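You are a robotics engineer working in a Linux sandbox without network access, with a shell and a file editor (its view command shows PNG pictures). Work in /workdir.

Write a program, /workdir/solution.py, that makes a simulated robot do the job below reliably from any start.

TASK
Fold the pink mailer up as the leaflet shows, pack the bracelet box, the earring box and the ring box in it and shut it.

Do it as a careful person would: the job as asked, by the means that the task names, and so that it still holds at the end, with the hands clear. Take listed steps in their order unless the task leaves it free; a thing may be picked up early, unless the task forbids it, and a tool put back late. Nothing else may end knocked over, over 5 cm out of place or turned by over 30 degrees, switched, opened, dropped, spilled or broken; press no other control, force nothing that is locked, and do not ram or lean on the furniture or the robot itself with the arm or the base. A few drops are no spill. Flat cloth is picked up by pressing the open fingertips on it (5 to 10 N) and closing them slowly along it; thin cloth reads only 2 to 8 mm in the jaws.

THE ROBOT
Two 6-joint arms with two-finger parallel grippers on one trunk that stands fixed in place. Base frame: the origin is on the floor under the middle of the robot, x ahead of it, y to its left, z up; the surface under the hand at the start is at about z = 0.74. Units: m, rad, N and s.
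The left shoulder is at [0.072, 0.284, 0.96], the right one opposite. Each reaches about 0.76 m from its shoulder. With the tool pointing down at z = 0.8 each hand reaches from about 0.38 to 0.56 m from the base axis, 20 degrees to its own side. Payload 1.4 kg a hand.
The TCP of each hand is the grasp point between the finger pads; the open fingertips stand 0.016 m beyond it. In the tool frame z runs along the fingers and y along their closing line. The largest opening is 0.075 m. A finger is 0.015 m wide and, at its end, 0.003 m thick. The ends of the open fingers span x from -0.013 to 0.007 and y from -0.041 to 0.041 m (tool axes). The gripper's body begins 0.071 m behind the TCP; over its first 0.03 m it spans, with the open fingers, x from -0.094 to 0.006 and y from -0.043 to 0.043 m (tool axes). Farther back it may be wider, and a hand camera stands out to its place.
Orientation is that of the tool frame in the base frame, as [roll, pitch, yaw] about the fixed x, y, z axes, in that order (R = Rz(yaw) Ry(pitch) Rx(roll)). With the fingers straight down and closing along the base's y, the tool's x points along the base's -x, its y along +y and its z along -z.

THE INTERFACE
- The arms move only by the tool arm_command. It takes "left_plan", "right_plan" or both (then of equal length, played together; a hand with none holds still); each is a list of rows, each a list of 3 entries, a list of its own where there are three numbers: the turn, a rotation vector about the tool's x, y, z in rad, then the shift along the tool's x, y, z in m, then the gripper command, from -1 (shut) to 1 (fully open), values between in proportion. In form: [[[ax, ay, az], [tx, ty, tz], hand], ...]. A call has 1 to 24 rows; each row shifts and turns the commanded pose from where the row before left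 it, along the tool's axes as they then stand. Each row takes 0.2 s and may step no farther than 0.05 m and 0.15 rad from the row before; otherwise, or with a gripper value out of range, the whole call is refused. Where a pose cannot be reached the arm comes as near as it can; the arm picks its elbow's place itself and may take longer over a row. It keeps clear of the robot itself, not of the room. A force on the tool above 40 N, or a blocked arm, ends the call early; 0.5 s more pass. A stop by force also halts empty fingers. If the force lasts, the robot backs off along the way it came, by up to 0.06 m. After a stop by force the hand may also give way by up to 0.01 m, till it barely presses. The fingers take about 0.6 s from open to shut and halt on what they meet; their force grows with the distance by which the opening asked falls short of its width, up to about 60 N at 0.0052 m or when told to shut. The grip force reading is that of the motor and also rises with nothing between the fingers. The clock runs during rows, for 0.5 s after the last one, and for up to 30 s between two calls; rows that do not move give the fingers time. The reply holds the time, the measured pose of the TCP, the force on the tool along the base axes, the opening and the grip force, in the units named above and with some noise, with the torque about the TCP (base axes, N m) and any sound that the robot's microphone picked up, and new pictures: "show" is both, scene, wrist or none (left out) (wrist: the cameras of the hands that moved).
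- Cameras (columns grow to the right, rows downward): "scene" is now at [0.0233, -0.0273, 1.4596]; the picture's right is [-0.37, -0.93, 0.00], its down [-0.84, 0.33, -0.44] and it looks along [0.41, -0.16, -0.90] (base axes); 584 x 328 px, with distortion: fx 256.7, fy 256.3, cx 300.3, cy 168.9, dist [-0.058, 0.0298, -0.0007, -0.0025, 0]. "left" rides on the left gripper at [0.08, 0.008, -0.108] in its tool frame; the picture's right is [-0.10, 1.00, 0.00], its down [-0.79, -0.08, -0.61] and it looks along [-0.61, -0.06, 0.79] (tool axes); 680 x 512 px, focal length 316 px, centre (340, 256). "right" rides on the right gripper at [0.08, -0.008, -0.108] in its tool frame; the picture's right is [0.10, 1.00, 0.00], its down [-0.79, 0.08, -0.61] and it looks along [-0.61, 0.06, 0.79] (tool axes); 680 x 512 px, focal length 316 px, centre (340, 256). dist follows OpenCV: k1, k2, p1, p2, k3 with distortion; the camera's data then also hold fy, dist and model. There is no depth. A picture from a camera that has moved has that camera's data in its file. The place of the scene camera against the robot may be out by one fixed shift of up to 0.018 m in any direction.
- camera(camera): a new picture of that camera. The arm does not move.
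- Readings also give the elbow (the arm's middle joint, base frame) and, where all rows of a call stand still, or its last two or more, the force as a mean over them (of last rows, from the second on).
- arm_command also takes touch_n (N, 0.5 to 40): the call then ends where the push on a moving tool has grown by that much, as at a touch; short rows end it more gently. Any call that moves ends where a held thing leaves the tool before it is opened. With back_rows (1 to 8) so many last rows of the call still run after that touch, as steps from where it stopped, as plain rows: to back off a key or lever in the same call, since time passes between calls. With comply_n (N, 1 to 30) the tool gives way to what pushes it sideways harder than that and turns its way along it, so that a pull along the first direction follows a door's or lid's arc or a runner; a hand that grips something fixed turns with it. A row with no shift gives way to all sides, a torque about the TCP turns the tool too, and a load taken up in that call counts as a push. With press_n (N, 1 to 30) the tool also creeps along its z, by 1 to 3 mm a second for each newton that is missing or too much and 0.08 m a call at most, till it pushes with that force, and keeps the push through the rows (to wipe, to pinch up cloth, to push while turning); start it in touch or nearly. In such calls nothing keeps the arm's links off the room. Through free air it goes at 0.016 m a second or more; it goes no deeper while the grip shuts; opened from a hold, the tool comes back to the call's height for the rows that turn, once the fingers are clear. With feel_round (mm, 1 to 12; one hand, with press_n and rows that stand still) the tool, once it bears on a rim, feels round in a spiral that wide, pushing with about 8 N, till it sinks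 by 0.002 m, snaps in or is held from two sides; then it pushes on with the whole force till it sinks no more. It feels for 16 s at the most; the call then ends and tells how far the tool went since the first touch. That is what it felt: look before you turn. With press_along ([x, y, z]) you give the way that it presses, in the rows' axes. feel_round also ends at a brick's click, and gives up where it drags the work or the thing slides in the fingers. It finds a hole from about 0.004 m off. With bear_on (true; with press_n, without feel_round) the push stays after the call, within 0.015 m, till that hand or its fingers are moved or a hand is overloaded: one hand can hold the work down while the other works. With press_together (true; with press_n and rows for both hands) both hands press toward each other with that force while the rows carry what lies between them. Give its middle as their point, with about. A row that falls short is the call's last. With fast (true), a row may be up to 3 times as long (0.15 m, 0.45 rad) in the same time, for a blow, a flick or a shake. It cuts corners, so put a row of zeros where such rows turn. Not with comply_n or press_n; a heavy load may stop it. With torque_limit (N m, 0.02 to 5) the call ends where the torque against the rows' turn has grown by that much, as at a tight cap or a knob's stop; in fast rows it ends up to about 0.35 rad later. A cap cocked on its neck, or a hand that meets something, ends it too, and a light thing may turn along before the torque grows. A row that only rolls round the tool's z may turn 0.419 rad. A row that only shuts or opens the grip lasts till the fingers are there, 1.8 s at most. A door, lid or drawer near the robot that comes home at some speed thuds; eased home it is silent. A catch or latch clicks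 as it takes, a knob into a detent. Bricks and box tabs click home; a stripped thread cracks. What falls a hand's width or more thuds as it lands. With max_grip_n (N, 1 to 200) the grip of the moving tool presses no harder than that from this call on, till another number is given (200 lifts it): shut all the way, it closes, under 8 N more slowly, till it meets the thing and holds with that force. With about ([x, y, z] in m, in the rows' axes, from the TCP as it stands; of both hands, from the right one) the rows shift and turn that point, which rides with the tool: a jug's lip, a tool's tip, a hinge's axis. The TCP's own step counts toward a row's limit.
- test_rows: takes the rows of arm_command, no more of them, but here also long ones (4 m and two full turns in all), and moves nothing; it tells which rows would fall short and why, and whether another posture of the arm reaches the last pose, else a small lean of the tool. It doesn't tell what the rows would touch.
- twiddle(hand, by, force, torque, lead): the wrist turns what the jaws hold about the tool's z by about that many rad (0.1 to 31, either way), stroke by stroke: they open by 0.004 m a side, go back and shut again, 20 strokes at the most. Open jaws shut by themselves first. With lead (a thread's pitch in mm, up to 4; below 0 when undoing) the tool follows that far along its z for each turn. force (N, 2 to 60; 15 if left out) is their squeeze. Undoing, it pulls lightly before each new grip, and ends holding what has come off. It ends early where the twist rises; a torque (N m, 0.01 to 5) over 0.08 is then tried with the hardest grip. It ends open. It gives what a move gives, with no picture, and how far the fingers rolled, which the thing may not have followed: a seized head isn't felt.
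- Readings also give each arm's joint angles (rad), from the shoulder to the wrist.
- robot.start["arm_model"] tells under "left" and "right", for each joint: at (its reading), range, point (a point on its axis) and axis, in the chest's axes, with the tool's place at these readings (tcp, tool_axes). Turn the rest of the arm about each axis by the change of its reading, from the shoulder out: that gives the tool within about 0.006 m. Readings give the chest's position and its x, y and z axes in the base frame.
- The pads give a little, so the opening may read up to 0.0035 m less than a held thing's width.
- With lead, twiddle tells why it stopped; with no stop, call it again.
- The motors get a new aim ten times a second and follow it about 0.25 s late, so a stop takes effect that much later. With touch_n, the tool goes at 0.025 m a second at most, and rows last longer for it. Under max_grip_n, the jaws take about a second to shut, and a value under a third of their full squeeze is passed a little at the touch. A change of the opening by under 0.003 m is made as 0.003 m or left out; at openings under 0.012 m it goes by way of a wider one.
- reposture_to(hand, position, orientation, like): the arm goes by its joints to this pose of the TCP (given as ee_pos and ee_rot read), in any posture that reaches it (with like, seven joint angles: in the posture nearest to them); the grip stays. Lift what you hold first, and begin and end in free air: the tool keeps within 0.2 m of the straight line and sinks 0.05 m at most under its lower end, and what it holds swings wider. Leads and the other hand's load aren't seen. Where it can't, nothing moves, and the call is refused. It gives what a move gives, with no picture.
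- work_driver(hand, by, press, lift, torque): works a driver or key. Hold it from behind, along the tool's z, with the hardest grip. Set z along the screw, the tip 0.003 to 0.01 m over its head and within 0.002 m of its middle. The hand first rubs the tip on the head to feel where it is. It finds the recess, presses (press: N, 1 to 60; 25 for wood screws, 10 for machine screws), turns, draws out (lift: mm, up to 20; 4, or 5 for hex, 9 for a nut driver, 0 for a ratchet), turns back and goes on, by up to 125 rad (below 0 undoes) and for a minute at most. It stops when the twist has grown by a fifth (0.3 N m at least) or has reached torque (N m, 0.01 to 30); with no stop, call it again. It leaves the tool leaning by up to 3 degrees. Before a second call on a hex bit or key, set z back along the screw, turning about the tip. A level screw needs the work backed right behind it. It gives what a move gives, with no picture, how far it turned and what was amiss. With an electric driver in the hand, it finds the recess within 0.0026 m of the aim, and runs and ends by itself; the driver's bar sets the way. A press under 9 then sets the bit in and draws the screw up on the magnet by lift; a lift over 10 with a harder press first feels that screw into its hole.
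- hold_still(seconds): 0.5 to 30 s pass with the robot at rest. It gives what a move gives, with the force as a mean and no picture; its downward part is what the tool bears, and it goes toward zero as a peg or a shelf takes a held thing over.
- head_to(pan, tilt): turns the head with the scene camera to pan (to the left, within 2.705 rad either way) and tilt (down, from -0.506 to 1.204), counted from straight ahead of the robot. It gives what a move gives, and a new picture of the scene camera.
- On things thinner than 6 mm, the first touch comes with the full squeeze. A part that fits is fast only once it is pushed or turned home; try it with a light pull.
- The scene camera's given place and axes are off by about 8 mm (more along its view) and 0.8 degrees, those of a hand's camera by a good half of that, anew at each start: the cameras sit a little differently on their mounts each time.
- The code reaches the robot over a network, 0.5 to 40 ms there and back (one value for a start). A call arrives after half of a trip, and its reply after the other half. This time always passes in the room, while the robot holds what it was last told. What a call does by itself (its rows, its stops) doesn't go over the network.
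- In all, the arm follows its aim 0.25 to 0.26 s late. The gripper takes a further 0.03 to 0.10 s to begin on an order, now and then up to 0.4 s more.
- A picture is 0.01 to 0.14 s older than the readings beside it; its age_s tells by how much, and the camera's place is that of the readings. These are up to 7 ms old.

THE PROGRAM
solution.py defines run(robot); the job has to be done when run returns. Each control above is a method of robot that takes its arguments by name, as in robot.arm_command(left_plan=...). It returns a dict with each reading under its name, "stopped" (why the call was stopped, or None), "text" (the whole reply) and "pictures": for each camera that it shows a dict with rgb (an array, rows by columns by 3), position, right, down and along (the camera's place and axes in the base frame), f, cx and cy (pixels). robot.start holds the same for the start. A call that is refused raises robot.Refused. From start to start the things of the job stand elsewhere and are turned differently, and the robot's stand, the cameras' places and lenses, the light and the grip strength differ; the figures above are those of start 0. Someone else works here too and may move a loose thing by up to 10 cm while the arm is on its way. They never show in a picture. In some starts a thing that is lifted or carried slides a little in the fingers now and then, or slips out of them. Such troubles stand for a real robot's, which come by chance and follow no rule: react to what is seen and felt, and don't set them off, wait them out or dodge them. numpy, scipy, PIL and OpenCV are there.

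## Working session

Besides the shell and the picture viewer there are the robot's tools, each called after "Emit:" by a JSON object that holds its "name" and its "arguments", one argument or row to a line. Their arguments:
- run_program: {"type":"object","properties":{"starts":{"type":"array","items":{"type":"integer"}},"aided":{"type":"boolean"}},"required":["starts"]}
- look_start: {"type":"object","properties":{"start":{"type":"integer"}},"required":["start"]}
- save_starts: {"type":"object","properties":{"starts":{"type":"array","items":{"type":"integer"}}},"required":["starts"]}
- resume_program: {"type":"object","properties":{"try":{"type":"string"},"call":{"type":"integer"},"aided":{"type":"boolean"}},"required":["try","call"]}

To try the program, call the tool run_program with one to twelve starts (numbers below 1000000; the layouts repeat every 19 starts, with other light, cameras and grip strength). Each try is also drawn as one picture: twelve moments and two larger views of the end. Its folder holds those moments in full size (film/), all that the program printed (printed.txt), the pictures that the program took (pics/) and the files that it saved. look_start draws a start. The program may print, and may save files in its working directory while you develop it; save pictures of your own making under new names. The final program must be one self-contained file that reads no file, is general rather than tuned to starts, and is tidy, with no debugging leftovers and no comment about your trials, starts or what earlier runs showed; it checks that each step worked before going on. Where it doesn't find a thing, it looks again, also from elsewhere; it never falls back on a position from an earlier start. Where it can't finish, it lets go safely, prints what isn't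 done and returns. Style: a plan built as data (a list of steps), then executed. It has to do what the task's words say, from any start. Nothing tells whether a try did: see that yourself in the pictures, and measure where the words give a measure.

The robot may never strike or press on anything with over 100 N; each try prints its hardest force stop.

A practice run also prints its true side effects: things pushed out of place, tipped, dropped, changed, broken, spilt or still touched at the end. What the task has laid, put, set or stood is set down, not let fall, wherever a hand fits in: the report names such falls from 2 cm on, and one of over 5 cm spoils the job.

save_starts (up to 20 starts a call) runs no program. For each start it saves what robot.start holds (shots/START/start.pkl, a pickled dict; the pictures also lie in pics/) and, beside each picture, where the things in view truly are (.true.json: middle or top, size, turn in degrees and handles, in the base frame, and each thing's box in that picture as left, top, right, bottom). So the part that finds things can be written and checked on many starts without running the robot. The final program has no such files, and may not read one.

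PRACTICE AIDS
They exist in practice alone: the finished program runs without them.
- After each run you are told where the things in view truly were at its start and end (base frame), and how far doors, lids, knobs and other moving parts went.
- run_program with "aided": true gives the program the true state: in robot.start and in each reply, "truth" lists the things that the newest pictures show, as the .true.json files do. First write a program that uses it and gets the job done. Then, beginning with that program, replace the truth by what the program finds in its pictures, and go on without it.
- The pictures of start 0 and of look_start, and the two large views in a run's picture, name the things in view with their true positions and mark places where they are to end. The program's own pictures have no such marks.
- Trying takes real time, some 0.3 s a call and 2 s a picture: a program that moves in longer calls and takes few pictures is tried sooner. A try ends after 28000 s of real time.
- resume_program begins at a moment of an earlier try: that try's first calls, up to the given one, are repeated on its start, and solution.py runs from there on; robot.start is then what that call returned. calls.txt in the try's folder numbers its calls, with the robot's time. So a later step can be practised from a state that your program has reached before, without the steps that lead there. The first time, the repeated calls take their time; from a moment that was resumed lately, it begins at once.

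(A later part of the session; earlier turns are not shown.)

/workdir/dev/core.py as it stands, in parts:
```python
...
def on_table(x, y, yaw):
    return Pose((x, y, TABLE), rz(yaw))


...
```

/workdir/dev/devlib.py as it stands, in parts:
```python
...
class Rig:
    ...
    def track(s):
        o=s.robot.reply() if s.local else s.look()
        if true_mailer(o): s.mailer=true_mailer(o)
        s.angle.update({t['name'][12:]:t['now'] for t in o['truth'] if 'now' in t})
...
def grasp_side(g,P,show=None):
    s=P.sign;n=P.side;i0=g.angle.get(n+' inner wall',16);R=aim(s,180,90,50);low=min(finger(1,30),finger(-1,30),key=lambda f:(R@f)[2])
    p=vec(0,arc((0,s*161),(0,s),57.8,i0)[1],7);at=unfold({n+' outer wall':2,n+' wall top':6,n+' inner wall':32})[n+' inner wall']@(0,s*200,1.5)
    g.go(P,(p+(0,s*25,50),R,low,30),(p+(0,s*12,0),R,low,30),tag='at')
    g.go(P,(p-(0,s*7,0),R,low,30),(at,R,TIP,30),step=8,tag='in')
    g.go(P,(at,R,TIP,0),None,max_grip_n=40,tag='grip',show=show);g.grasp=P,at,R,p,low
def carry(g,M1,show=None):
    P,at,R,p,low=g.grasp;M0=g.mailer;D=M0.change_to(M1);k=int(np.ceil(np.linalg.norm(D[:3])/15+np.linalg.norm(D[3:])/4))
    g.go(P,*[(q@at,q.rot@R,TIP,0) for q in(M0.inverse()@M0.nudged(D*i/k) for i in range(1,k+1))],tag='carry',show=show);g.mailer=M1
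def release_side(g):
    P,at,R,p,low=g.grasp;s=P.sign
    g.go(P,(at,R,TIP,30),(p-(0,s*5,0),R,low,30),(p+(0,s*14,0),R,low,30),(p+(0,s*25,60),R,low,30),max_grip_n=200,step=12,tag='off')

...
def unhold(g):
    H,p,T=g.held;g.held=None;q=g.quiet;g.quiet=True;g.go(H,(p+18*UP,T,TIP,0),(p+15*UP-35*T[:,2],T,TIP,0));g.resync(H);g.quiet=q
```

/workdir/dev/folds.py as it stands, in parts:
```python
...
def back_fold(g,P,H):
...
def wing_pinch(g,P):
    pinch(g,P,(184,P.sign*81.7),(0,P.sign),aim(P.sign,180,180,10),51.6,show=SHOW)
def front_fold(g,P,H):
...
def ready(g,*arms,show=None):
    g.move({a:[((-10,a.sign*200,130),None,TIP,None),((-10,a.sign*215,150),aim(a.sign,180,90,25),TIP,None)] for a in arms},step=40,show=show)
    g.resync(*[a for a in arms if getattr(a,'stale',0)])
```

```bash
cd /workdir/dev; cat folds.py; cat mk.py loc.py flt; cat l6.py l7.py
```

```text
SHOW='both'
def sweep(g,P,T,stops,by=10,tag='to',step=10):
    last=stops[0]
    for top in stops[1:]:
        n=max(1,round(abs(top-last)/by));W=[T(a) for a in np.linspace(last,top,n+1)[1:]];ways={P:W}
        g.move(ways,step=step,tag='%s%d'%(tag,top),show=SHOW);last=top
        if getattr(g,'held',None) and not g.quiet and tag!='back': print('    H',tip_at(g,g.held[0])-g.held[1],g.mailer.rot.T@g.held[0].force)
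BRACE=.9
def back_fold(g,P,H):
    s=P.sign
    hold(g,H,-92,s*-40,aim(-s,90,90,35),12)
    S=aim(s,180,90,54)
    g.go(P,((180,s*160,70),S,TIP,0),((180,s*145,5),S,TIP,0))
    g.go(P,((178,s*100,5),S,TIP,0,(0,-s,0)),step=6,tag='under',show=SHOW)
    def A(a):
        U={'front wall':a,'back wall':a/3.5,'lid':a/8};W=unfold(U)['front wall'].inverse();R=aim(s,180,90,ip(a,2,56,8,70))
        p=against('lid',U,(175,s*ip(a,2,95,8,85,18,68)),W.rot.T@R)
        return (W@p[0],R,TIP,0,vec(0,0,0))
    sweep(g,P,A,(0,20,FA),3,'A',15);sweep(g,P,A,(FA,16),6,'A',25)
    unhold(g);sweep(g,P,A,(16,4),4,'A',25);g.track()
    hold(g,H,-12,s*-15,aim(-s,90,HAZ,HT),17)
    def T(a,f=1):
        r=ip(a,20,118,50,R1,130,R2)
        return against('back wall',{'back wall':a},(56.6+r,s*ip(a,5,95,20,88,40,68)),aim(s,180,ip(a,30,90,90,85,130,90),ip(a,5,56,15,72)),(0,0,f*(.6+moment(a,6.5)/r)))
    sweep(g,P,T,(10,20,50,90,134),7,'to');sweep(g,P,lambda a:T(a,0),(134,60),15,'back',20)
    g.go(P,(T(60)[0]+(10,s*100,0),None,TIP,0),tag='out')
FA=55
HAZ,HT,R1,R2=132,34,70,64
def wing_pinch(g,P):
    pinch(g,P,(184,P.sign*81.7),(0,P.sign),aim(P.sign,180,180,10),51.6,show=SHOW)
def front_fold(g,P,H):
    s=P.sign;Y=s*FY;a0=g.angle.get('front wall',22)
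    hold(g,H,FX,-s*HY,aim(-s,*HA),17)
    def T(a,f=1):
        F=f*moment(a,6.5,a0)/ip(a,60,60,85,48);R=aim(s,PC,ip(a,20,160,90,135),ip(a,20,22,90,40))
        p,_,_,_,n=against('front wall',{'front wall':a},(-56.6-48,Y),R,(0,0,F));k=ip(a,20,1,80,0)
        edge=arc((-56.6,Y),(-1,0),60,a)+(0,0,-min(15,60*np.sin(np.radians(a))-5))
        return (p+k*(edge-p),R,TIP,0,n+(f*ip(a,20,1,40,2.5,100,1.5),0,0))
    p,S=T(a0)[:2]
    g.go(P,(p+(-12,0,90),S,TIP,0),(p+(-12,0,0),S,TIP,0),tag='at',show=SHOW)
    sweep(g,P,T,(a0-8,45,90,FT),8);sweep(g,P,lambda a:T(a,0),(FT,55),15,'back',20)
    g.go(P,(T(55)[0]+(-15,s*30,60),None,TIP,0),tag='out')
FX,FY,FT,HY,HA,PC=12,32,142,22,(120,100,32),90
def ear_fold(g,P,H,end,top=163):
    s=P.sign;e=1 if end=='back' else -1;wall=end+' wall';ear='%s %s ear'%(P.side,end);w0=g.angle[wall];b0=g.angle.get(ear,0)
    def T(b,f=1):
        r=ip(b,0,42,60,41);F=f*moment(b,2.0,b0)/r;w=w0+F*np.cos(np.radians(b))*ip(b,60,30,120,14)/6.5
        R=aim(s,ip(b,0,255,60,240),ip(b,0,105,100,120,160,130),40) if e>0 else aim(s,265,ip(b,0,60,80,85),40)
        return against(ear,{wall:w,ear:b},(e*(56.6+ip(b,0,24,60,18,160,12)),s*(89.8+r)),R,(0,0,F))
    p,S=T(b0-25)[:2]
    g.go(P,(p+(0,s*50,50),S,TIP,0),(p+(0,s*25,2),S,TIP,0),(p+(0,0,2),S,TIP,0),tag='at',show=SHOW)
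    sweep(g,P,T,(b0-25,45,90,135,top),12);sweep(g,P,lambda b:T(b,0),(top,65),20,'back',20)
    g.go(P,(T(65)[0]+(0,s*50,70),None,TIP,0),tag='out',show=SHOW)
def side_pinch(g,P):
    s=P.sign;pinch(g,P,(0,s*161),(0,s),aim(s,180,180,0),57.8,show=SHOW)
PT=10
def side_path(g,P):
    s=P.sign;n=P.side;i0=g.angle.get(n+' inner wall',15)
    def T(a):
        """a: direction of the inner wall, 0 flat, 270 home"""
        o=ip(a,i0,0,60,30,105,60,150,88,170,90);t=ip(a,i0,0,60,7,105,15,150,27,190,48,270,90);A={n+' outer wall':o,n+' wall top':t,n+' inner wall':a-o-t}
        lean=ip(a,30,54,100,45,150,25,200,22,250,6,270,0);R=turn((1,0,0),-s*lean)@ry(-ip(a,30,0,150,22))@DOWN
        rho=ip(a,30,50,100,44,180,42,270,40);F=ip(a,i0,0,60,1.5,170,2,230,1,270,0)
        p=against(n+' inner wall',A,(-6,s*(161+rho)),R,(0,0,F),0,-s)
        w=min(ip(a,70,0,140,75),max(0,(96.3+ip(a,170,16,200,0)-abs(p[0][1]))/np.cos(np.radians(lean))-3) if a>150 else 99)
        return against(n+' inner wall',A,(-6,s*(161+rho)),R,(0,0,F),w,-s)
    return T,i0
def side_raise(g,P,H):
    s=P.sign;T,i0=side_path(g,P)
    hold(g,H,-5,-s*35,aim(-s,100,95,27),10)
    S=T(i0)[1];p=vec(-6,s*224,5)
    g.go(P,(p+(0,s*10,60),S,TIP,0),(p,S,TIP,0),(p-(0,s*14,0),S,TIP,0,(0,-s,0)),step=15,tag='at',show=SHOW)
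    sweep(g,P,T,(i0+5,60,105,150,174),8)
def side_close(g,P):
    T,_=side_path(g,P);sweep(g,P,T,(174,200,230,262),6,step=5)
    p=T(268);g.go(P,(p[0]+(0,P.sign*5,0),p[1],TIP,0),None,None,None,max_grip_n=25,tag='squeeze',show=SHOW)
    g.go(P,(None,None,TIP,30),None,None,(p[0]-90*p[1][:,2]+(0,P.sign*5,0),None,TIP,30),max_grip_n=200,tag='off',show=SHOW)
def ear_press(g,H):
    s=H.sign;R=aim(s,270,90,40);w0=[g.angle[e+' wall'] for e in('front','back')]
    def T(k,lift=0,N=0):
        A={e+' wall':w+k*(90-w) for e,w in zip(('front','back'),w0)};A.update({'%s %s ear'%(H.side,e):90 for e in('front','back')});U=unfold(A)
        f,b=(U['%s %s ear'%(H.side,e)]@(x*104.5,s*131.5,1.5) for e,x in(('front',-1),('back',1)))
        return (vec((f[0]+b[0])/2,s*78,(f[2]+b[2])/2+4+lift),R,TIP,min(75,b[0]-f[0]-5),(0,0,-N))
    g.go(H,T(0,70),T(0,8),tag='over',show=SHOW)
    g.go(H,T(0,0,4),*[T(k,0,4+8*k) for k in np.linspace(0,1,5)],None,step=4,tag='press',show=SHOW);g.pressed=T
def ear_release(g,H):
    T=g.pressed;g.go(H,T(1,2),T(.8,20),T(.8,80),tag='rel',show=SHOW)
def ready(g,*arms,show=None):
    g.move({a:[((-10,a.sign*200,130),None,TIP,None),((-10,a.sign*215,150),aim(a.sign,180,90,25),TIP,None)] for a in arms},step=40,show=show)
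    g.resync(*[a for a in arms if getattr(a,'stale',0)])
#!/usr/bin/env python3
# mk.py exp.py [run call]
import sys,glob,pickle,base64,re,py_compile
src=open('core.py').read()+open('panels.py').read()+open('devlib.py').read()+open('folds.py').read()
state='STATE=None\nBASE=0\n'
if len(sys.argv)>2:
    d=sorted(glob.glob('/workdir/runs/'+sys.argv[2]+'*'))[-1];n=int(sys.argv[3])
    log=pickle.load(open(d+'/log.pkl','rb'));base=int(re.search(r'^BASE=(\d+)',open(d+'/solution.py').read(),re.M).group(1))
    st=log[n-base-1]['state']
    src=src.replace("""[Arm(k,robot.start) for k in('left','right')] if STATE is None else pickle.loads(base64.b64decode(STATE))[0]""","""[revive(d) for d in pickle.loads(base64.b64decode(STATE))[0]]""").replace("s.mailer=pickle.loads(base64.b64decode(STATE))[1]","s.mailer=Pose(**pickle.loads(base64.b64decode(STATE))[1])")
    state='STATE=%r\nBASE=%d\ndef revive(d):\n    a=Arm.__new__(Arm);a.__dict__={k:(Pose(**v) if isinstance(v,dict) else v) for k,v in d.items()};return a\n'%(base64.b64encode(pickle.dumps(st)),n)
    print(d.split('/')[-1],n)
open('../solution.py','w').write(src+state+open(sys.argv[1]).read());py_compile.compile('../solution.py',doraise=True)
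#!/usr/bin/env python3
# loc.py exp.py [key=value ...]: run an experiment on my own model
import sys,os,time,numpy as np
from sim import *
src=open('core.py').read()+open('panels.py').read()+open('devlib.py').read()+open('folds.py').read()+'STATE=None\nBASE=0\n'+open(sys.argv[1]).read()
G={};exec(compile(src,'exp','exec'),G);G['Arm'].SAG=np.zeros(6)
kw=dict(G.get('LOCAL',{}));views=G.get('VIEWS',((200,30),))
for a in sys.argv[2:]:
    k,v=a.split('=',1)
    if k.isupper(): G[k]=eval(v)
    else: kw[k]=eval(v)
os.chdir('/tmp');t=time.time();r=Sim(**kw)
try: G['run'](r)
finally:
    if r.shots: r.picture(G.get('VIEWS',views))
    print('end',G['angles'](r.reply()),'sim %.0fs real %.0fs'%(r.d.time,time.time()-t))
#!/bin/bash
sed -E 's/ w-?0//g; s/[LR][pm]0~base:[0-9]*//g; s/ M[0-9,-]* -?[0-9]* t0/&/; s/  +/ /g' | cut -c1-${1:-230}
LOCAL=dict(mailer=(400,0,0),rest={'right lid wing':18,'back wall':69,'lid':-13,'front wall':68,'right inner wall':15,'right front ear':82,'left front ear':82,'right back ear':75,'left back ear':75});VIEWS=((180,15),)
def run(robot):
    g=Rig(robot);L,R=g.arms;g.track();P,H=R,L;s=P.sign
    side_raise(g,P,H);g.go(H,*unhold(g));g.track();ear_press(g,H);side_close(g,P);ear_release(g,H)
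LOCAL=dict(mailer=(320,0,-12),rest={'right lid wing':18,'right inner wall':18,'left inner wall':18});VIEWS=((250,15),)
def run(robot):
    g=Rig(robot);L,R=g.arms;g.track()
    g.quiet=True;ready(g,L,R);g.quiet=False;back_fold(g,R,L);unhold(g);g.quiet=True;ready(g,L,R);g.track()
    grasp_side(g,L);carry(g,on_table(400,0,0));release_side(g);g.track();g.quiet=False
    front_fold(g,R,L)
```

```bash
cd /workdir/dev; cat sim.py; cat e16.py e19.py; cat mont.py tr.py; ls /workdir/runs/037_start13; tail -5 /workdir/runs/037_start13/calls.txt | cut -c1-200
```

```text
# my own rough model of the robot and the blank, for planning
import mujoco,pickle,numpy as np,cv2
from scipy.spatial import ConvexHull
from scipy.spatial.transform import Rotation as Rot
import core; from core import *
exec(open('/workdir/dev/panels.py').read())
S=lambda a:' '.join('%.6g'%v for v in np.ravel(a))
def box(x0,x1,y0,y1,z0,z1): return np.array([(x,y,z) for x in(x0,x1) for y in(y0,y1) for z in(z0,z1)],float)
def rod(a,b,r):
    d=unit(b-a);u=unit(np.cross(d,(.3,.5,.8)));v=np.cross(d,u);t=np.linspace(0,2*np.pi,10)[:-1]
    ring=r*(np.outer(np.cos(t),u)+np.outer(np.sin(t),v));return np.r_[a+ring,b+ring]
def sl(z,x0,x1,t): return [(x,y,z) for x in(x0,x1) for y in(0,t)]
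FING=[np.array(sl(16,-6,6,3)+sl(4,-13,6.5,5),float),np.array(sl(4,-13,6.5,5)+sl(-25,-41,7,12),float),np.array(sl(-25,-41,7,12)+sl(-45,-74,7,22)+sl(-62,-94,7,22),float)]
STIFF={'front wall':6.5,'back wall':6.5,'lid':5.9,'tuck flap':5.5,'ear':2.0,'wing':3.6}
PARTS=('body','motor','cam','wrist','wrist2','p1','m1','p2','m2')
class Refused(Exception): pass
class Sim:
    Refused=Refused
    def __init__(s,mailer=(380,0,0),rest={},muf=.8,muc=.5,err=0,seed=0,latched=(),neg=-170,boxes=()):
        st=pickle.load(open('/workdir/shots/13/start.pkl','rb'));s.start=st;s.rng=np.random.default_rng(seed);s.err=err
        core.Arm.SAG=np.zeros(6);s.arms={k:Arm(k,st) for k in('left','right')};meshes=[];s.shapes={}
        def geom(name,v,fr,col,ct=1,ca=1,mass=0,pr=0):
            meshes.append(f'<mesh name="{name}" vertex="{S(v/1e3)}"/>');s.shapes[name]=(v,ConvexHull(v).simplices,col)
            return f'<geom name="{name}" type="mesh" mesh="{name}" friction="{fr} .002 0" contype="{ct}" conaffinity="{ca}" mass="{mass}" priority="{pr}"/>'
        W='';act='';eq=''
        for k,a in s.arms.items():
            K=k[0].upper();ct,ca=(2,5) if k=='left' else (4,3);P=a.points;T=a.tool;col=(200,160,120) if k=='left' else (120,180,120)
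            G=lambda n,v,fr=.6:geom(K+n,v,fr,col,ct,ca,pr=2)
            cen=np.r_[(P[:4]+P[1:5])/2,[P[5],T@(-40,0,-100)]]
            for j in range(6):
                W+=f'<body name="{K}{j}" gravcomp="1"><inertial pos="{S(cen[j]/1e3)}" mass="{max(.2,a.MASSES[j])}" diaginertia=".002 .002 .002"/><joint name="{K}{j}" pos="{S(P[j]/1e3)}" axis="{S(a.axes[j])}" armature="{.03 if j<3 else .004}" damping="{(6,12,6,.9,.8,.4)[j]}" frictionloss="{(.3,.8,.35,.06,.05,.04)[j]}" solimpfriction=".99 .999 .001" solreffriction=".004 1"/>'
                act+=f'<position joint="{K}{j}" kp="{(100,250,100,20,17,10)[j]}"/>'
                if j==1: W+=G('upper',rod(P[1],P[2],38))
                if j==2: W+=G('fore',rod(P[2]+(P[3]-P[2])*.1,P[3],35))
                if j==3: W+=G('wrist',rod(P[3]-a.axes[3]*35,P[3]+a.axes[3]*35,32))+G('wrist2',rod(P[4]-a.axes[4]*10,P[4]+a.axes[4]*70,30))
            W+=G('body',T@box(-94,6,-47,47,-85,-62))+G('motor',T@rod(vec(-44,0,-85),vec(-44,0,-195),28))+G('cam',T@(box(-21,21,-21,21,-21,21)@ry(-37).T+(88,8*a.sign,-118)))+G('bar',T@rod(vec(-20,0,-140),vec(80,0,-140),7))
            for n,g in(('p',1),('m',-1)):
                W+=f'<body name="{K}{n}" gravcomp="1"><inertial pos="{S(T@(0,0,-40)/1e3)}" mass=".1" diaginertia="1e-4 1e-4 1e-4"/><joint name="{K}{n}" type="slide" axis="{S(T.rot[:,1]*g)}" range="0 .0375" armature=".5" damping="60" solreflimit=".004 1"/>'
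                W+=''.join(G(n+str(i),T@(f*(1,g,1)),muf) for i,f in enumerate(FING))+'</body>'
            act+=f'<position joint="{K}p" kp="40000" forcerange="-120 120"/>';eq+=f'<joint joint1="{K}p" joint2="{K}m" solref=".003 1" solimp=".99 .999 .001"/>'
            W+='</body>'*6
        def panel(n):
            par,c,u,o=PANELS[n];v=np.array([(x,y,z) for x,y in o for z in(0,3)]);area=ConvexHull(o).volume
            if n.endswith('ear'): v[:,0]=np.sign(v[:,0])*np.maximum(abs(v[:,0]),60.2)
            k=next((v_ for k_,v_ in STIFF.items() if n.endswith(k_)),4.0)*.0573
            j='<freejoint/>' if not par else f'<joint name="{n}" pos="{S(c/1e3)}" axis="{S(np.cross(u,UP))}" stiffness="{k}" damping="{k*.05}" armature="5e-5" range="{np.radians(neg)} 3" solreflimit=".004 1"/>'
            return f'<body name="{n}">'+j+geom(n,v,muc,(190,150,240),mass=area*6e-7*(1.5 if not par else 1))+''.join(panel(m) for m in PANELS if PANELS[m][0]==n)+'</body>'
        W+=panel('base')+geom('table',box(180,900,-600,600,700,740),.65,(150,200,220),pr=1)
        for i,(sz,at) in enumerate(boxes): W+=f'<body pos="{S(np.array(at)/1e3)}"><freejoint/>'+geom('box%d'%i,box(*np.outer(sz,(-.5,.5)).ravel()),.5,(200,200,0),mass=.03)+'</body>'
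        ex=''.join(f'<exclude body1="{d} outer wall" body2="{d} inner wall"/><exclude body1="base" body2="{d} inner wall"/>' for d in('left','right'))
        s.m=m=mujoco.MjModel.from_xml_string(f'<mujoco><compiler angle="radian"/><option timestep=".001" integrator="implicitfast" cone="elliptic" impratio="10"/><default><geom solref=".003 1" solimp=".97 .995 .001"/></default><asset>{"".join(meshes)}</asset><worldbody>{W}</worldbody><contact>{ex}</contact><equality>{eq}</equality><actuator>{act}</actuator></mujoco>')
        s.d=d=mujoco.MjData(m);s.d2=mujoco.MjData(m);s.names=[n for n in PANELS if n!='base'];s.hq=np.array([m.joint(n).qposadr[0] for n in s.names]);s.bq=m.jnt_qposadr[m.body('base').jntadr[0]]
        M=on_table(*mailer);d.qpos[s.bq:s.bq+7]=np.r_[M.at/1e3,Rot.from_matrix(M.rot).as_quat(scalar_first=True)]
        d.qpos[s.hq]=m.qpos_spring[s.hq]=np.radians([rest.get(n,0) for n in s.names]);s.latched=set(latched);s.cmd={};s.shots=[];s.touch={};s.peak=np.zeros(len(s.hq));s.off={}
        for i,(k,a) in enumerate(s.arms.items()):
            q=a.solve(Pose((250,a.sign*380,976),DOWN),a.joints)[0];s.cmd[k]=[a.chain(q)[0],q,75.];s.off[k]=s.rng.normal(size=6)*err*vec(.12,.1,.12,.15,.15,.3)
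            d.qpos[8*i:8*i+8]=np.r_[np.radians(q-a.zero+s.off[k]),.0375,.0375];d.ctrl[7*i:7*i+7]=d.qpos[8*i:8*i+7]
        s.run(300);s.start=dict(st,**s.reply(),local=s);s.start['pictures']=st['pictures'];s.touch={}
    def run(s,n,goal=None):
        m,d=s.m,s.d
        if goal is not None: d.ctrl[6::7]=np.where(goal[6::7]>d.qpos[6:16:8],np.maximum(d.ctrl[6::7],d.qpos[6:16:8]),d.ctrl[6::7])
        c0=d.ctrl.copy();f=np.zeros(6)
        for i in range(0,n,10):
            if goal is not None:
                c=c0+(goal-c0)*(i+10)/n;c[6::7]=d.ctrl[6::7]+np.clip(goal[6::7]-d.ctrl[6::7],-.0007,.0007);d.ctrl[:]=c
            mujoco.mj_step(m,d,10);q=d.qpos[s.hq];y=.216;s.peak=np.maximum(s.peak,np.degrees(q))
            m.qpos_spring[s.hq]=np.clip(m.qpos_spring[s.hq],np.minimum(.565*(q-y),q-y),np.maximum(.565*(q+y),q+y))
            for side in('left','right'):
                ix=[s.names.index(side+n) for n in(' outer wall',' wall top',' inner wall')]
                if q[ix[1]]+q[ix[2]]>3.07 and q[ix[0]]>1.4: s.latched.add(side)
                if side in s.latched:
                    m.qpos_spring[s.hq[ix]]=np.pi/2
                    for j in ix: m.joint(s.names[j]).stiffness=6;m.joint(s.names[j]).damping=.1
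            if i%50==0:
                for j in range(d.ncon):
                    a,b=sorted((m.geom(d.contact[j].geom1).name,m.geom(d.contact[j].geom2).name))
                    if a=='table' or b=='table' and a[0] not in 'LR': continue
                    mujoco.mj_contactForce(m,d,j,f)
                    if f[0]>.3: s.touch[a,b]=max(s.touch.get((a,b),0),f[0])
    def reply(s):
        d=s.d;o=dict(stopped=None,text='',pictures={},time_s=d.time,dry2=1)
        for i,(k,a) in enumerate(s.arms.items()):
            q=np.degrees(d.qpos[8*i:8*i+6])+a.zero-s.off[k];T,P,A=a.chain(q);J=np.r_[np.cross(A,(T.at-P)/1e3).T,A.T]
            o.update({k+'_ee_pos':T.at/1e3,k+'_ee_rot':Rot.from_matrix(T.rot).as_euler('xyz'),k+'_joint angles':np.insert(np.radians(q),2,0),k+'_width':2*d.qpos[8*i+6],k+'_wrist_force':-np.linalg.solve(J.T,d.actuator_force[7*i:7*i+6])[:3],k+'_grip_force':-d.actuator_force[7*i+6]/2})
        R=d.body('base').xmat.reshape(3,3)
        o['truth']=[dict(name='pink mailer',centre=d.body('base').xpos.copy(),yaw=np.degrees(np.arctan2(R[1,0],R[0,0]))-90,tilt=np.degrees(np.arccos(min(1,R[2,2]))))]+[dict(name='pink mailer '+n,now=np.degrees(d.qpos[j]),pivot=d.xanchor[s.m.joint(n).id].copy()) for n,j in zip(s.names,s.hq)]
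        return o
    def reposture_to(s,hand,position,orientation,like):
        T=Pose(1e3*np.array(position),Rot.from_euler('xyz',orientation).as_matrix());a=s.arms[hand];i=list(s.arms).index(hand);q=a.solve(T,s.cmd[hand][1])[0];s.cmd[hand][:2]=T,q
        goal=s.d.ctrl.copy();goal[7*i:7*i+6]=np.radians(q-a.zero+s.off[hand]);s.run(500,goal);return s.reply()
    bear={}
    def arm_command(s,show=None,max_grip_n=None,press_n=None,bear_on=False,**kw):
        s.bear={k:v for k,v in s.bear.items() if k+'_plan' not in kw}
        if press_n: s.bear.update({k:press_n+2 for k in s.arms if k+'_plan' in kw})
        o=s.rows(show,max_grip_n,**kw)
        if press_n and not bear_on: s.bear={k:v for k,v in s.bear.items() if k+'_plan' not in kw}
        return o
    def rows(s,show,max_grip_n,**kw):
        n=max(len(kw.get(k+'_plan',[])) for k in s.arms);text=''
        for r in range(n):
            goal=s.d.ctrl.copy();shut=False
            for i,(k,a) in enumerate(s.arms.items()):
                if k in s.bear:
                    s.cmd[k][0]=s.cmd[k][0].shifted(-UP*np.clip(.2*(s.bear[k]-s.reply()[k+'_wrist_force'][2]),-4,4));s.cmd[k][1]=a.solve(*s.cmd[k][:2])[0];goal[7*i:7*i+6]=np.radians(s.cmd[k][1]-a.zero+s.off[k])
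                if k+'_plan' in kw:
                    if max_grip_n: s.m.actuator_forcerange[7*i+6]=(-2*min(60,max_grip_n),120)
                    t,sh,g=kw[k+'_plan'][r];assert np.linalg.norm(t)<=.15 and np.linalg.norm(sh)<=.05
                    T=s.cmd[k][0]@Pose(1e3*np.array(sh),exp_rot(np.degrees(t)));q,e=a.solve(T,s.cmd[k][1]);w=(g+1)*37.5
                    shut|=w!=s.cmd[k][2] and np.linalg.norm(sh)<1e-5 and np.linalg.norm(t)<1e-4;s.cmd[k]=[T,q,w]
                    if e>2: text='out of reach'
                    goal[7*i:7*i+7]=np.r_[np.radians(q-a.zero+s.off[k]),(w if w else -5)/2e3]
            s.run(700 if shut else 200,goal)
            s.d2.qpos[:]=s.d.qpos;s.d2.qpos[:6]=goal[:6];s.d2.qpos[8:14]=goal[7:13];mujoco.mj_kinematics(s.m,s.d2)
            for nm,(v,_,_) in s.shapes.items():
                if nm[0] in'LR' and nm[1:] not in('upper','fore'):
                    b=s.d2.body(s.m.geom(nm).bodyid[0]);w=v@b.xmat.reshape(3,3).T+b.xpos*1e3;cam=nm[1:] in('cam','bar');w=w[w[:,2]<(845 if cam else 890)]
                    if len(w) and w[:,0].min()<(156 if cam else 184): s.touch[nm,'KEEP']=max(s.touch.get((nm,'KEEP'),0),(156 if cam else 184)-w[:,0].min())
            near=min((1e3*mujoco.mj_geomDistance(s.m,s.d2,s.m.geom('L'+a).id,s.m.geom('R'+b).id,.03,None) or 30,a,b) for a in PARTS for b in PARTS)
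            if near[0]<20: s.touch['L'+near[1],'R'+near[2]+'!']=max(s.touch.get(('L'+near[1],'R'+near[2]+'!'),0),20-near[0])
        s.run(400,goal);o=s.reply();o['text']=text
        if show: s.snap()
        return o
    def camera(s,camera): return s.reply()
    def hold_still(s,seconds): s.run(int(min(seconds,3)*1000));return s.reply()
    def head_to(s,**k): return s.reply()
    def contacts(s):
        ab=lambda n:n if n[0] in 'LR' else ''.join(w[0] for w in n.split()) if ' ' in n else n
        t=' '.join('%s~%s:%.0f'%(ab(a),ab(b),f) for (a,b),f in sorted(s.touch.items()));s.touch={};return t
    def snap(s,tag=''):
        tri=[];d=s.d
        for n,(v,fs,col) in s.shapes.items():
            if n in('table','plate') or n[1:] in('upper','fore','wrist','wrist2'): continue
            b=d.body(s.m.geom(n).bodyid[0]);w=v@b.xmat.reshape(3,3).T+b.xpos*1e3;tri+=[(w[f],col) for f in fs]
        s.shots.append((tri,d.body('base').xpos*1e3))
    def picture(s,views=((200,30),),size=230,span=380,cols=6):
        ims=[];c=s.shots[0][1]+(0,0,70)
        for i,(tri,_) in enumerate(s.shots):
            col_=[]
            for az,el in views:
                e=rz(az)@ry(-el)@vec(1,0,0);r=unit(np.cross(UP,e));R=np.array([r,np.cross(r,e),e]);im=np.full((size,size,3),235,np.uint8);zb=np.full((size,size),-1e9)
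                for w,col in tri:
                    p=(w-c)@R.T*size/span;p[:,:2]+=size/2;n=np.cross(p[1]-p[0],p[2]-p[0])
                    if abs(n[2])<1e-6: continue
                    mk=np.zeros((size,size),np.uint8);cv2.fillConvexPoly(mk,(p[:,:2]*16).astype(np.int32),1,shift=4);y,x=np.nonzero(mk)
                    z=np.clip(p[0,2]-(n[0]*(x-p[0,0])+n[1]*(y-p[0,1]))/n[2],p[:,2].min(),p[:,2].max());ok=z>zb[y,x];zb[y[ok],x[ok]]=z[ok]
                    im[y[ok],x[ok]]=np.array(col)*(.5+.5*abs(unit(n)@unit(vec(.4,-.6,.7))))
                col_.append(im)
            im=np.vstack(col_);cv2.putText(im,str(i),(3,14),0,.5,(0,0,0),1);ims.append(im)
        cols=min(cols,len(ims));ims+=[ims[0]*0]*(-len(ims)%cols)
        cv2.imwrite('/tmp/a.png',np.vstack([np.hstack(ims[i:i+cols]) for i in range(0,len(ims),cols)]))
LOCAL=dict(mailer=(337,9,-10),rest={'right lid wing':18,'back wall':69,'lid':-13});VIEWS=((235,35),)
def run(robot):
    g=Rig(robot);L,R=g.arms;g.angle={'back wall':68,'lid':-13};g.resync(L,R);g.track();g.quiet=True
    ready(g,L,R);shift(g,400,0,0);ready(g,L,R);g.track();g.quiet=False
    front_pinch(g,R);ready(g,R,show='both');g.track()
    if g.angle['front wall']<8: return
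    front_fold(g,R,L);unhold(g);g.quiet=True;g.angle['front wall']=68;ready(g,L,R,show='both');g.track()
    for P,H in((R,L),(L,R)):
        hold(g,H,0,H.sign*45,aim(H.sign,100,95,27))
        for end,top in(('back',148),('front',160)):
            ear_fold(g,P,H,end,top);ready(g,P,show='both');g.track()
        unhold(g);ready(g,H,show='both')
    g.track()
LOCAL=dict(mailer=(357,0,-1),rest={'right inner wall':16,'left inner wall':16});VIEWS=((180,10),)
def run(robot):
    global STAGES
    g=Rig(robot);L,R=g.arms;g.track()
    carry(g,R,345,25,-10,show='wrist');g.track();ready(g,R)
    carry(g,L,390,0,0);g.track();ready(g,L)
    g.quiet=True;g.track()
    STAGES=((14,8),(22,12),(30,13),(40,13))
    pinch(g,R,(-56.6,-45),(-1,0),aim(-1,90,90,18),60.2,show='wrist');ready(g,R);g.track()
import sys,glob
from PIL import Image, ImageDraw
# usage: mont.py run cols scale name1 name2 ...   (wrist pictures are turned 180 deg)
run=sorted(glob.glob('/workdir/runs/'+sys.argv[1]+'*'))[-1]; cols=int(sys.argv[2]); sc=float(sys.argv[3])
fs=[]
for n in sys.argv[4:]: fs+=sorted(glob.glob(run+'/pics/'+n+'*.png'))
ims=[]
for f in fs:
    im=Image.open(f).convert('RGB')
    if 'scene' not in f: im=im.rotate(180)
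    im=im.resize((int(im.width*sc),int(im.height*sc)),Image.LANCZOS)
    ImageDraw.Draw(im).text((3,3),f.split('/')[-1][:-4],fill=(255,255,0)); ims.append(im)
W=max(i.width for i in ims);H=max(i.height for i in ims)
out=Image.new('RGB',(W*min(cols,len(ims)),H*((len(ims)+cols-1)//cols)))
for k,i in enumerate(ims): out.paste(i,((k%cols)*W,(k//cols)*H))
out.save('/tmp/a.png'); print(out.size)
# tr.py run first last [ref call]: tips (read / told) in the mailer frame of call ref
import sys;from ana import *
C=load(sys.argv[1]);a,b=int(sys.argv[2]),int(sys.argv[3]);M=C[int(sys.argv[4]) if len(sys.argv)>4 else a]['M'];I=lambda v:','.join('%.0f'%x for x in v)
for n in range(a,b+1):
    o=C[n];s=str(n)
    for r in o['arms']:
        t=M.inverse()@(r.corrected(r.told,r.joints)@vec(0,0,16));p=M.inverse()@(r.pose@vec(0,0,16))
        s+='  %s told(%s) at(%s) F(%s) w%.1f'%(r.side[0],I(t),I(p),I(M.rot.T@r.force),r.width)
    print(s)
calls.txt
film
film.png
log.pkl
pics
printed.txt
solution.py
130 232.1 s arm_command
131 235.1 s arm_command
132 235.8 s reposture_to
133 239.9 s arm_command
134 240.0 s camera
```

View /workdir/start0/pics/000_scene.png

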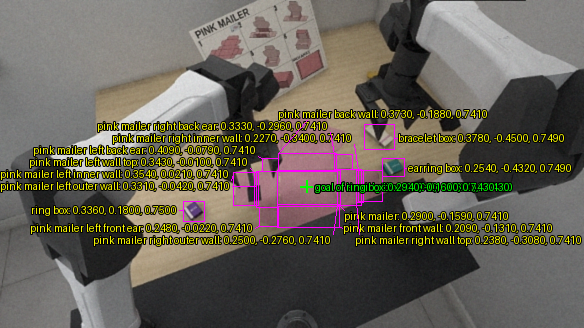

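```bash
cd /workdir/dev; cat > e20.py <<'E'
LOCAL=dict(mailer=(389,-14,0),rest={'right inner wall':20,'left inner wall':20,'front wall':3});VIEWS=((250,15),)
def run(robot):
    g=Rig(robot);L,R=g.arms;g.track();g.quiet=True
    grasp_side(g,L);carry(g,on_table(320,0,-10));release_side(g);ready(g,L);g.track()
    wing_pinch(g,R);ready(g,R);g.track();g.quiet=False
    back_fold(g,R,L);unhold(g);g.quiet=True;ready(g,L,R);g.track()
    grasp_side(g,L);carry(g,on_table(400,0,0));release_side(g);ready(g,L);g.track();g.quiet=False
    front_fold(g,R,L);unhold(g);ready(g,L,R);g.track()
E
./loc.py e20.py | ./flt | tail -32; ./mk.py e20.py 037 121
```

```text
23 r(180,-146,5) e(0,-1,0) F(-1,-1,0) Li=20 Ri=20 Rw=12 M328,-1,740 -7 t0 Lm0~fw:5 Lp0~fw:6
24 under r(181,-103,4) e(3,-3,-1) F(6,-2,-2) Li=20 Ri=20 Rw=25 lid=2 M332,1,740 -5 t0 Lm0~fw:7 Lp0~fw:6 Rp0~rlw:2 Rp1~rlw:2
25 A20 r(162,-72,86) e(3,-4,-2) F(4,-2,-2) Li=20 Ri=20 Rw=31 b=9 f=17 lid=4 M336,7,758 -0 t18 Lm0~fw:8 Lp0~fw:7 Rp0~rlw:1 Rp1~rlw:2
 H [ 5.9 -3.8 -5.8] [-2.8 4.4 13.2]
26 A55 r(53,-70,205) e(4,-2,-1) F(6,-1,-1) Li=17 Lt=-3 Ri=20 Rw=14 b=25 f=54 lid=9 M319,11,788 3 t55 Lcam~liw:0 Lm0~fw:10 Lp0~fw:6 Rp0~rlw:2 Rp1~rlw:2 Rp2~rlw:2
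 H [ 8. -4.1 -5.7] [-2.3 4.8 13.7]
27 A16 r(163,-71,69) e(-2,0,-1) F(-4,1,1) Li=20 Ri=20 Rw=15 b=6 f=18 lid=-2 M340,12,758 2 t18 Lm0~fw:8 Lp0~fw:5 Rp0~rlw:2 Rp1~rlw:1 Rp2~rlw:1
 H [ 8.3 -5. -5.8] [-2.2 4.7 13.5]
30 A4 r(174,-93,15) e(-1,-1,-1) F(-1,0,-1) Li=20 Ri=20 Rw=14 b=5 f=24 lid=-2 M338,10,740 0 t0 Lm0~fw:7 Lp0~fw:2 Rp0~rlw:1 Rp1~rlw:0
32 hold l(-12,14,7) e(0,-1,-6) F(-7,6,18) Li=20 Ri=20 Rw=14 b=5 f=24 lid=-2 M338,9,740 0 t0 
33 to20 r(170,-91,37) e(0,-3,1) F(-7,0,1) Li=20 Ri=20 Rw=30 b=16 f=24 lid=2 M344,10,740 4 t0 Rp0~rlw:3 Rp1~rlw:3
 H [ 5.6 -2. -6. ] [-6. 5.2 14.3]
34 to50 r(114,-73,55) e(7,-5,5) F(8,-5,-2) Li=20 Ri=20 Rw=19 b=55 f=24 lid=5 M345,10,740 4 t0 Rp0~rlw:8 Rp1~rlw:2 Rp2~rlw:6
 H [ 7. -2.6 -6. ] [-7. 6.6 17.9]
35 to90 r(68,-73,67) e(4,-5,-2) F(9,-5,-2) Li=20 Ri=20 Rw=13 b=96 f=24 lid=3 M345,10,740 4 t0 Rm0~lid:5 Rm0~rlw:1 Rp0~lid:4 Rp0~rlw:5 Rp1~rlw:1 Rp2~rlw:1
 H [ 7.4 -3.6 -6. ] [-7. 6.7 18.4]
36 to134 r(32,-75,53) e(14,-7,0) F(11,-6,5) Li=20 Ri=20 Rw=12 b=132 f=24 lid=-28 tuck=-5 M344,9,740 3 t0 Lbody~lid:3 Lwrist2~tf:6 Rm0~lid:7 Rm0~rlw:4
 H [ 7.6 -4.5 -6. ] [-7.2 6.6 18.3]
37 back60 r(97,-68,58) e(-1,0,0) F(-4,1,2) Li=20 Ri=20 Rw=18 b=74 f=24 lid=-6 M344,9,740 3 t0 Lbody~lid:2 Lwrist2~tf:5 Rbody~rlw:1 Rm0~lid:6 Rm0~rlw:3 Rp0~lid:2 Rp0~rlw:1
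38 out r(109,-169,58) e(0,-1,1) F(-5,3,2) Li=20 Ri=20 Rw=12 b=66 f=24 lid=-10 M344,9,740 3 t0 Rbody~rlw:0
49 hold l(13,22,7) e(1,0,-6) F(-7,7,17) Li=20 Ri=20 Rw=12 b=66 f=24 lid=-10 M396,-2,740 -1 t0 Lm0~liw:9 Lm1~liw:10 Lp0~liw:11 Lp1~liw:9 lbe~low:0
50 at r(-124,-32,11) e(-1,0,0) F(0,-1,1) Li=20 Ri=20 Rw=12 b=66 f=24 lid=-10 M397,-2,740 -1 t0 
51 to45 r(-95,-31,32) e(2,1,2) F(-4,3,0) Li=20 Ri=20 Rw=12 b=66 f=49 lid=-10 M397,-2,740 -1 t0 Rm0~fw:5 Rm1~fw:2
 H [ 3.6 -3.6 -5.9] [-6.2 6.7 18.3]
52 to90 r(-53,-44,49) e(8,-12,-1) F(-2,1,-5) Li=20 Ri=20 Rw=12 b=66 f=72 lid=-11 M415,-11,741 9 t1 Rm0~fw:5
 H [ 17. -10.2 -5.3] [-3.4 4. 13.5]
53 to142 r(-9,-37,42) e(13,-5,7) F(-7,-3,11) Li=20 Ri=20 Rw=12 b=66 f=123 lid=-10 M417,-11,740 10 t0 Rm0~fw:9
 H [ 18.6 -11. -5.8] [-5.2 5.3 17.8]
54 back55 r(-90,-32,37) e(0,0,0) F(-1,-3,2) Li=20 Ri=20 Rw=12 b=66 f=63 lid=-10 M417,-12,740 10 t0 Rm0~fw:9 Rm1~fw:1
55 out r(-104,-60,97) e(0,2,0) F(1,4,-1) Li=20 Ri=20 Rw=12 b=66 f=63 lid=-10 M417,-12,740 10 t0 
58 l(-10,214,150) e(0,-1,0) F(-5,-1,0) r(-10,-215,150) e(0,0,0) F(-5,1,0) Li=20 Ri=20 Rw=12 b=66 f=63 lid=-10 M416,-11,740 10 t0 
end Li=20 Ri=20 Rw=12 b=66 f=63 lid=-10 M416,-11,740 10 t0 sim 106s real 25s
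037_start13 121
```

Emit:
{"name": "resume_program", "arguments": {
  "try": "037_start13",
  "call": 121,
  "aided": true
}}

```text
start 13: the program ran to its end; ended at 332 s after 65 calls; force stops 1, the hardest at 41 N; side effects: none; picture: runs/038_start13/film.png
truly, at the start (base frame, m): pink mailer middle [0.421, 0.005, 0.741], turned -97.0 degrees; bracelet box middle [0.419, -0.299, 0.749], turned 132.0 degrees; pink mailer inside top [0.425, 0.005, 0.743], turned -97.0 degrees; earring box middle [0.318, -0.262, 0.749], turned -94.0 degrees; ring box middle [0.395, 0.36, 0.75], turned -80.0 degrees; pink mailer left front ear middle [0.35, 0.129, 0.741], turned to -0.0 degrees (shut 90.0, open 0.0); pink mailer right wall top middle [0.403, -0.152, 0.741], turned to 0.0 degrees (shut 90.0, open 0.0); pink mailer right inner wall middle [0.399, -0.185, 0.741], turned to 0.0 degrees (shut 90.0, open 0.0); pink mailer right outer wall middle [0.407, -0.118, 0.741], turned to -0.0 degrees (shut 90.0, open 0.0); pink mailer right front ear middle [0.323, -0.099, 0.741], turned to -0.0 degrees (shut 90.0, open 0.0); pink mailer front wall middle [0.335, 0.015, 0.741], turned to 0.0 degrees (shut 90.0, open 0.0); pink mailer left outer wall middle [0.436, 0.128, 0.741], turned to -0.0 degrees (shut 90.0, open 0.0); pink mailer left wall top middle [0.44, 0.162, 0.741], turned to 0.0 degrees (shut 90.0, open 0.0); pink mailer right back ear middle [0.493, -0.119, 0.741], turned to 0.0 degrees (shut 90.0, open 0.0); pink mailer left inner wall middle [0.444, 0.195, 0.741], turned to 0.0 degrees (shut 90.0, open 0.0); pink mailer left back ear middle [0.52, 0.109, 0.741], turned to 0.0 degrees (shut 90.0, open 0.0)
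truly, at the end (base frame, m): pink mailer middle [0.397, -0.012, 0.741], turned -91.0 degrees; bracelet box middle [0.419, -0.299, 0.749], turned 132.0 degrees; pink mailer inside top [0.401, -0.012, 0.743], turned -91.0 degrees; earring box middle [0.319, -0.273, 0.749], turned -105.0 degrees; ring box middle [0.395, 0.36, 0.75], turned -80.0 degrees; pink mailer left inner wall middle [0.4, 0.177, 0.754], turned to 20.0 degrees (shut 90.0, open 0.0); pink mailer right inner wall middle [0.394, -0.201, 0.753], turned to 19.9 degrees (shut 90.0, open 0.0); pink mailer right wall top middle [0.395, -0.17, 0.742], turned to 0.6 degrees (shut 90.0, open 0.0); pink mailer left wall top middle [0.4, 0.146, 0.742], turned to 1.3 degrees (shut 90.0, open 0.0); pink mailer right outer wall middle [0.395, -0.136, 0.742], turned to 0.3 degrees (shut 90.0, open 0.0); pink mailer left outer wall middle [0.399, 0.112, 0.742], turned to 0.8 degrees (shut 90.0, open 0.0); pink mailer right front ear middle [0.31, -0.126, 0.743], turned to 0.3 degrees (shut 90.0, open 0.0); pink mailer left front ear middle [0.314, 0.104, 0.743], turned to 0.2 degrees (shut 90.0, open 0.0); pink mailer left back ear middle [0.485, 0.101, 0.742], turned to 0.3 degrees (shut 90.0, open 0.0); pink mailer right back ear middle [0.481, -0.128, 0.742], turned to 0.6 degrees (shut 90.0, open 0.0); pink mailer left lid wing middle [0.572, 0.09, 0.742], turned to 0.2 degrees (shut 90.0, open 0.0)
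truly, parts that move: pink mailer left front ear turns from 90 (shut) to 0 (open) degrees: -0 at the start, -0 to 0.3 on the way, 0.2 at the end; pink mailer right wall top turns from 90 (shut) to 0 (open) degrees: 0 at the start, -0.9 to 5.5 on the way, 0.6 at the end; pink mailer right inner wall turns from 90 (shut) to 0 (open) degrees: 0 at the start, 0 to 29.8 on the way, 19.9 at the end; pink mailer right outer wall turns from 90 (shut) to 0 (open) degrees: -0 at the start, -0 to 2.6 on the way, 0.3 at the end; pink mailer right front ear turns from 90 (shut) to 0 (open) degrees: -0 at the start, -0 to 0.4 on the way, 0.3 at the end; pink mailer front wall turns from 90 (shut) to 0 (open) degrees: 0 at the start, 0 to 3.1 on the way, 2.7 at the end; pink mailer left outer wall turns from 90 (shut) to 0 (open) degrees: -0 at the start, -0 to 3 on the way, 0.8 at the end; pink mailer left wall top turns from 90 (shut) to 0 (open) degrees: 0 at the start, -1.1 to 5.8 on the way, 1.3 at the end
3 M325,-14,741 -9 t0
136 press 4 r d15.3 F16 z-5.1
   136 press A -7.7 z-5.1 B 3.6 z-6.9 w-r 11.4 F 1 18 tq 0.00 grip 0
   139 shut A -5.8 z-5.1 B 1.1 z-7.0 w-r 6.9 F 2 17 tq 0.04 grip 6
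   140 roll 14 Li=20  A -0.9 z-3.9 B -9.3 z6.3 w-r -7.2 F -3 16 tq -0.33 grip 0
143 look Li=20 Ri=20 M325,-15,742 -9 t0
145 hold l(-93,39,7) e(-1,-1,-6) F(-1,3,14) w10  stopped in row 5 (left hand): the force on the tool passed its limit at 41 N (the readings are from after the stop); the commanded 
146  r(181,-146,6) e(1,-1,1) F(-5,-1,3) w0   
147 under r(176,-97,6) e(-2,3,1) F(0,-1,-1) w0 Li=20 M325,-16,742 -9 t1  
148 A20 r(158,-68,87) e(0,0,-1) F(-4,1,1) w0 Li=20 M325,-16,742 -9 t1  
    H [ 0.3 -2.5 -5.5] [1.3 2.7 8.5]
149 A55 r(49,-68,207) e(0,0,1) F(5,-1,-2) w0 Li=20 M325,-16,742 -9 t1  
    H [ 0.3 -2.5 -5.4] [1.1 2.5 8. ]
150 A16 r(165,-71,71) e(1,1,1) F(-6,1,3) w0 Li=20 M325,-16,742 -9 t1  
    H [ 0.3 -2.5 -5.4] [0.9 2.8 8.1]
153 A4 r(175,-91,18) e(0,0,3) F(-3,0,2) w0 Li=20 f=3 M325,-16,742 -9 t0  
154 look Li=20 f=3 M325,-16,742 -9 t0
156 hold l(-3,9,6) e(9,-6,-7) F(-7,6,19) w0   
157 to20 r(169,-87,39) e(-1,1,3) F(3,-1,-1) w0 f=3 M334,-24,741 -9 t0  
    H [ 8.7 -6.4 -6.8] [-7.2  5.7 18.7]
158 to50 r(100,-66,52) e(-7,2,2) F(3,0,-4) w0 f=3 M334,-24,741 -9 t0  
    H [ 8.9 -6.5 -6.7] [-5.4  3.1 16.4]
159 to90 r(50,-67,69) e(-15,1,0) F(4,0,-3) w0 Ri=20 f=3 M335,-25,741 -9 t0  
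    H [ 9.7 -6.5 -7. ] [-6.7  2.6 19.6]
160 to134 r(-1,-70,48) e(-18,-2,-5) F(1,-2,4) w0 Ri=20 f=3 M335,-25,741 -9 t0  
    H [ 9.8 -6.5 -6.9] [-6.   4.2 18.1]
161 back60 r(98,-68,58) e(-1,0,1) F(-4,0,4) w0 f=3 M336,-26,741 -8 t0  
162 out r(109,-168,59) e(1,0,1) F(1,0,0) w0   
167 look Li=20 Ri=20 f=3 M335,-25,742 -8 t0
174 look Li=20 Ri=20 f=3 M397,-11,741 -1 t0
176 hold l(10,22,2) e(-2,0,-10) F(-2,7,20) w0   
177 at r(-129,-32,7) e(0,0,1) F(0,-1,2) w0 Li=20 f=3 M397,-12,741 -1 t0  
178 to45 r(-82,-27,40) e(15,5,9) F(2,3,-4) w0 Li=20 f=3 M397,-12,741 -1 t0  
    H [ -1.9  -0.2 -10. ] [-1.8  8.4 19.2]
179 to90 r(-35,-32,66) e(26,0,16) F(1,3,1) w0 Li=20 f=3 M397,-12,741 -1 t0  
    H [ -1.9  -0.2 -10. ] [-1.7  6.4 18.8]
180 to142 r(-12,-43,35) e(9,-11,0) F(-3,-3,2) w0 Ri=20 f=3 M397,-12,741 -1 t0  
    H [ -1.9  -0.3 -10. ] [-2.3  7.5 20.3]
181 back55 r(-90,-31,38) e(-1,1,1) F(-2,-4,1) w0 Li=20 f=3 M397,-12,741 -1 t0  
182 out r(-104,-61,97) e(0,1,0) F(2,3,-2) w0   
185  l(-9,214,150) e(1,-1,0) F(-5,-1,0) w0 r(-11,-216,150) e(-1,-1,0) F(-6,1,0) w0   
186 look Li=20 Ri=20 M397,-12,741 -1 t0
```

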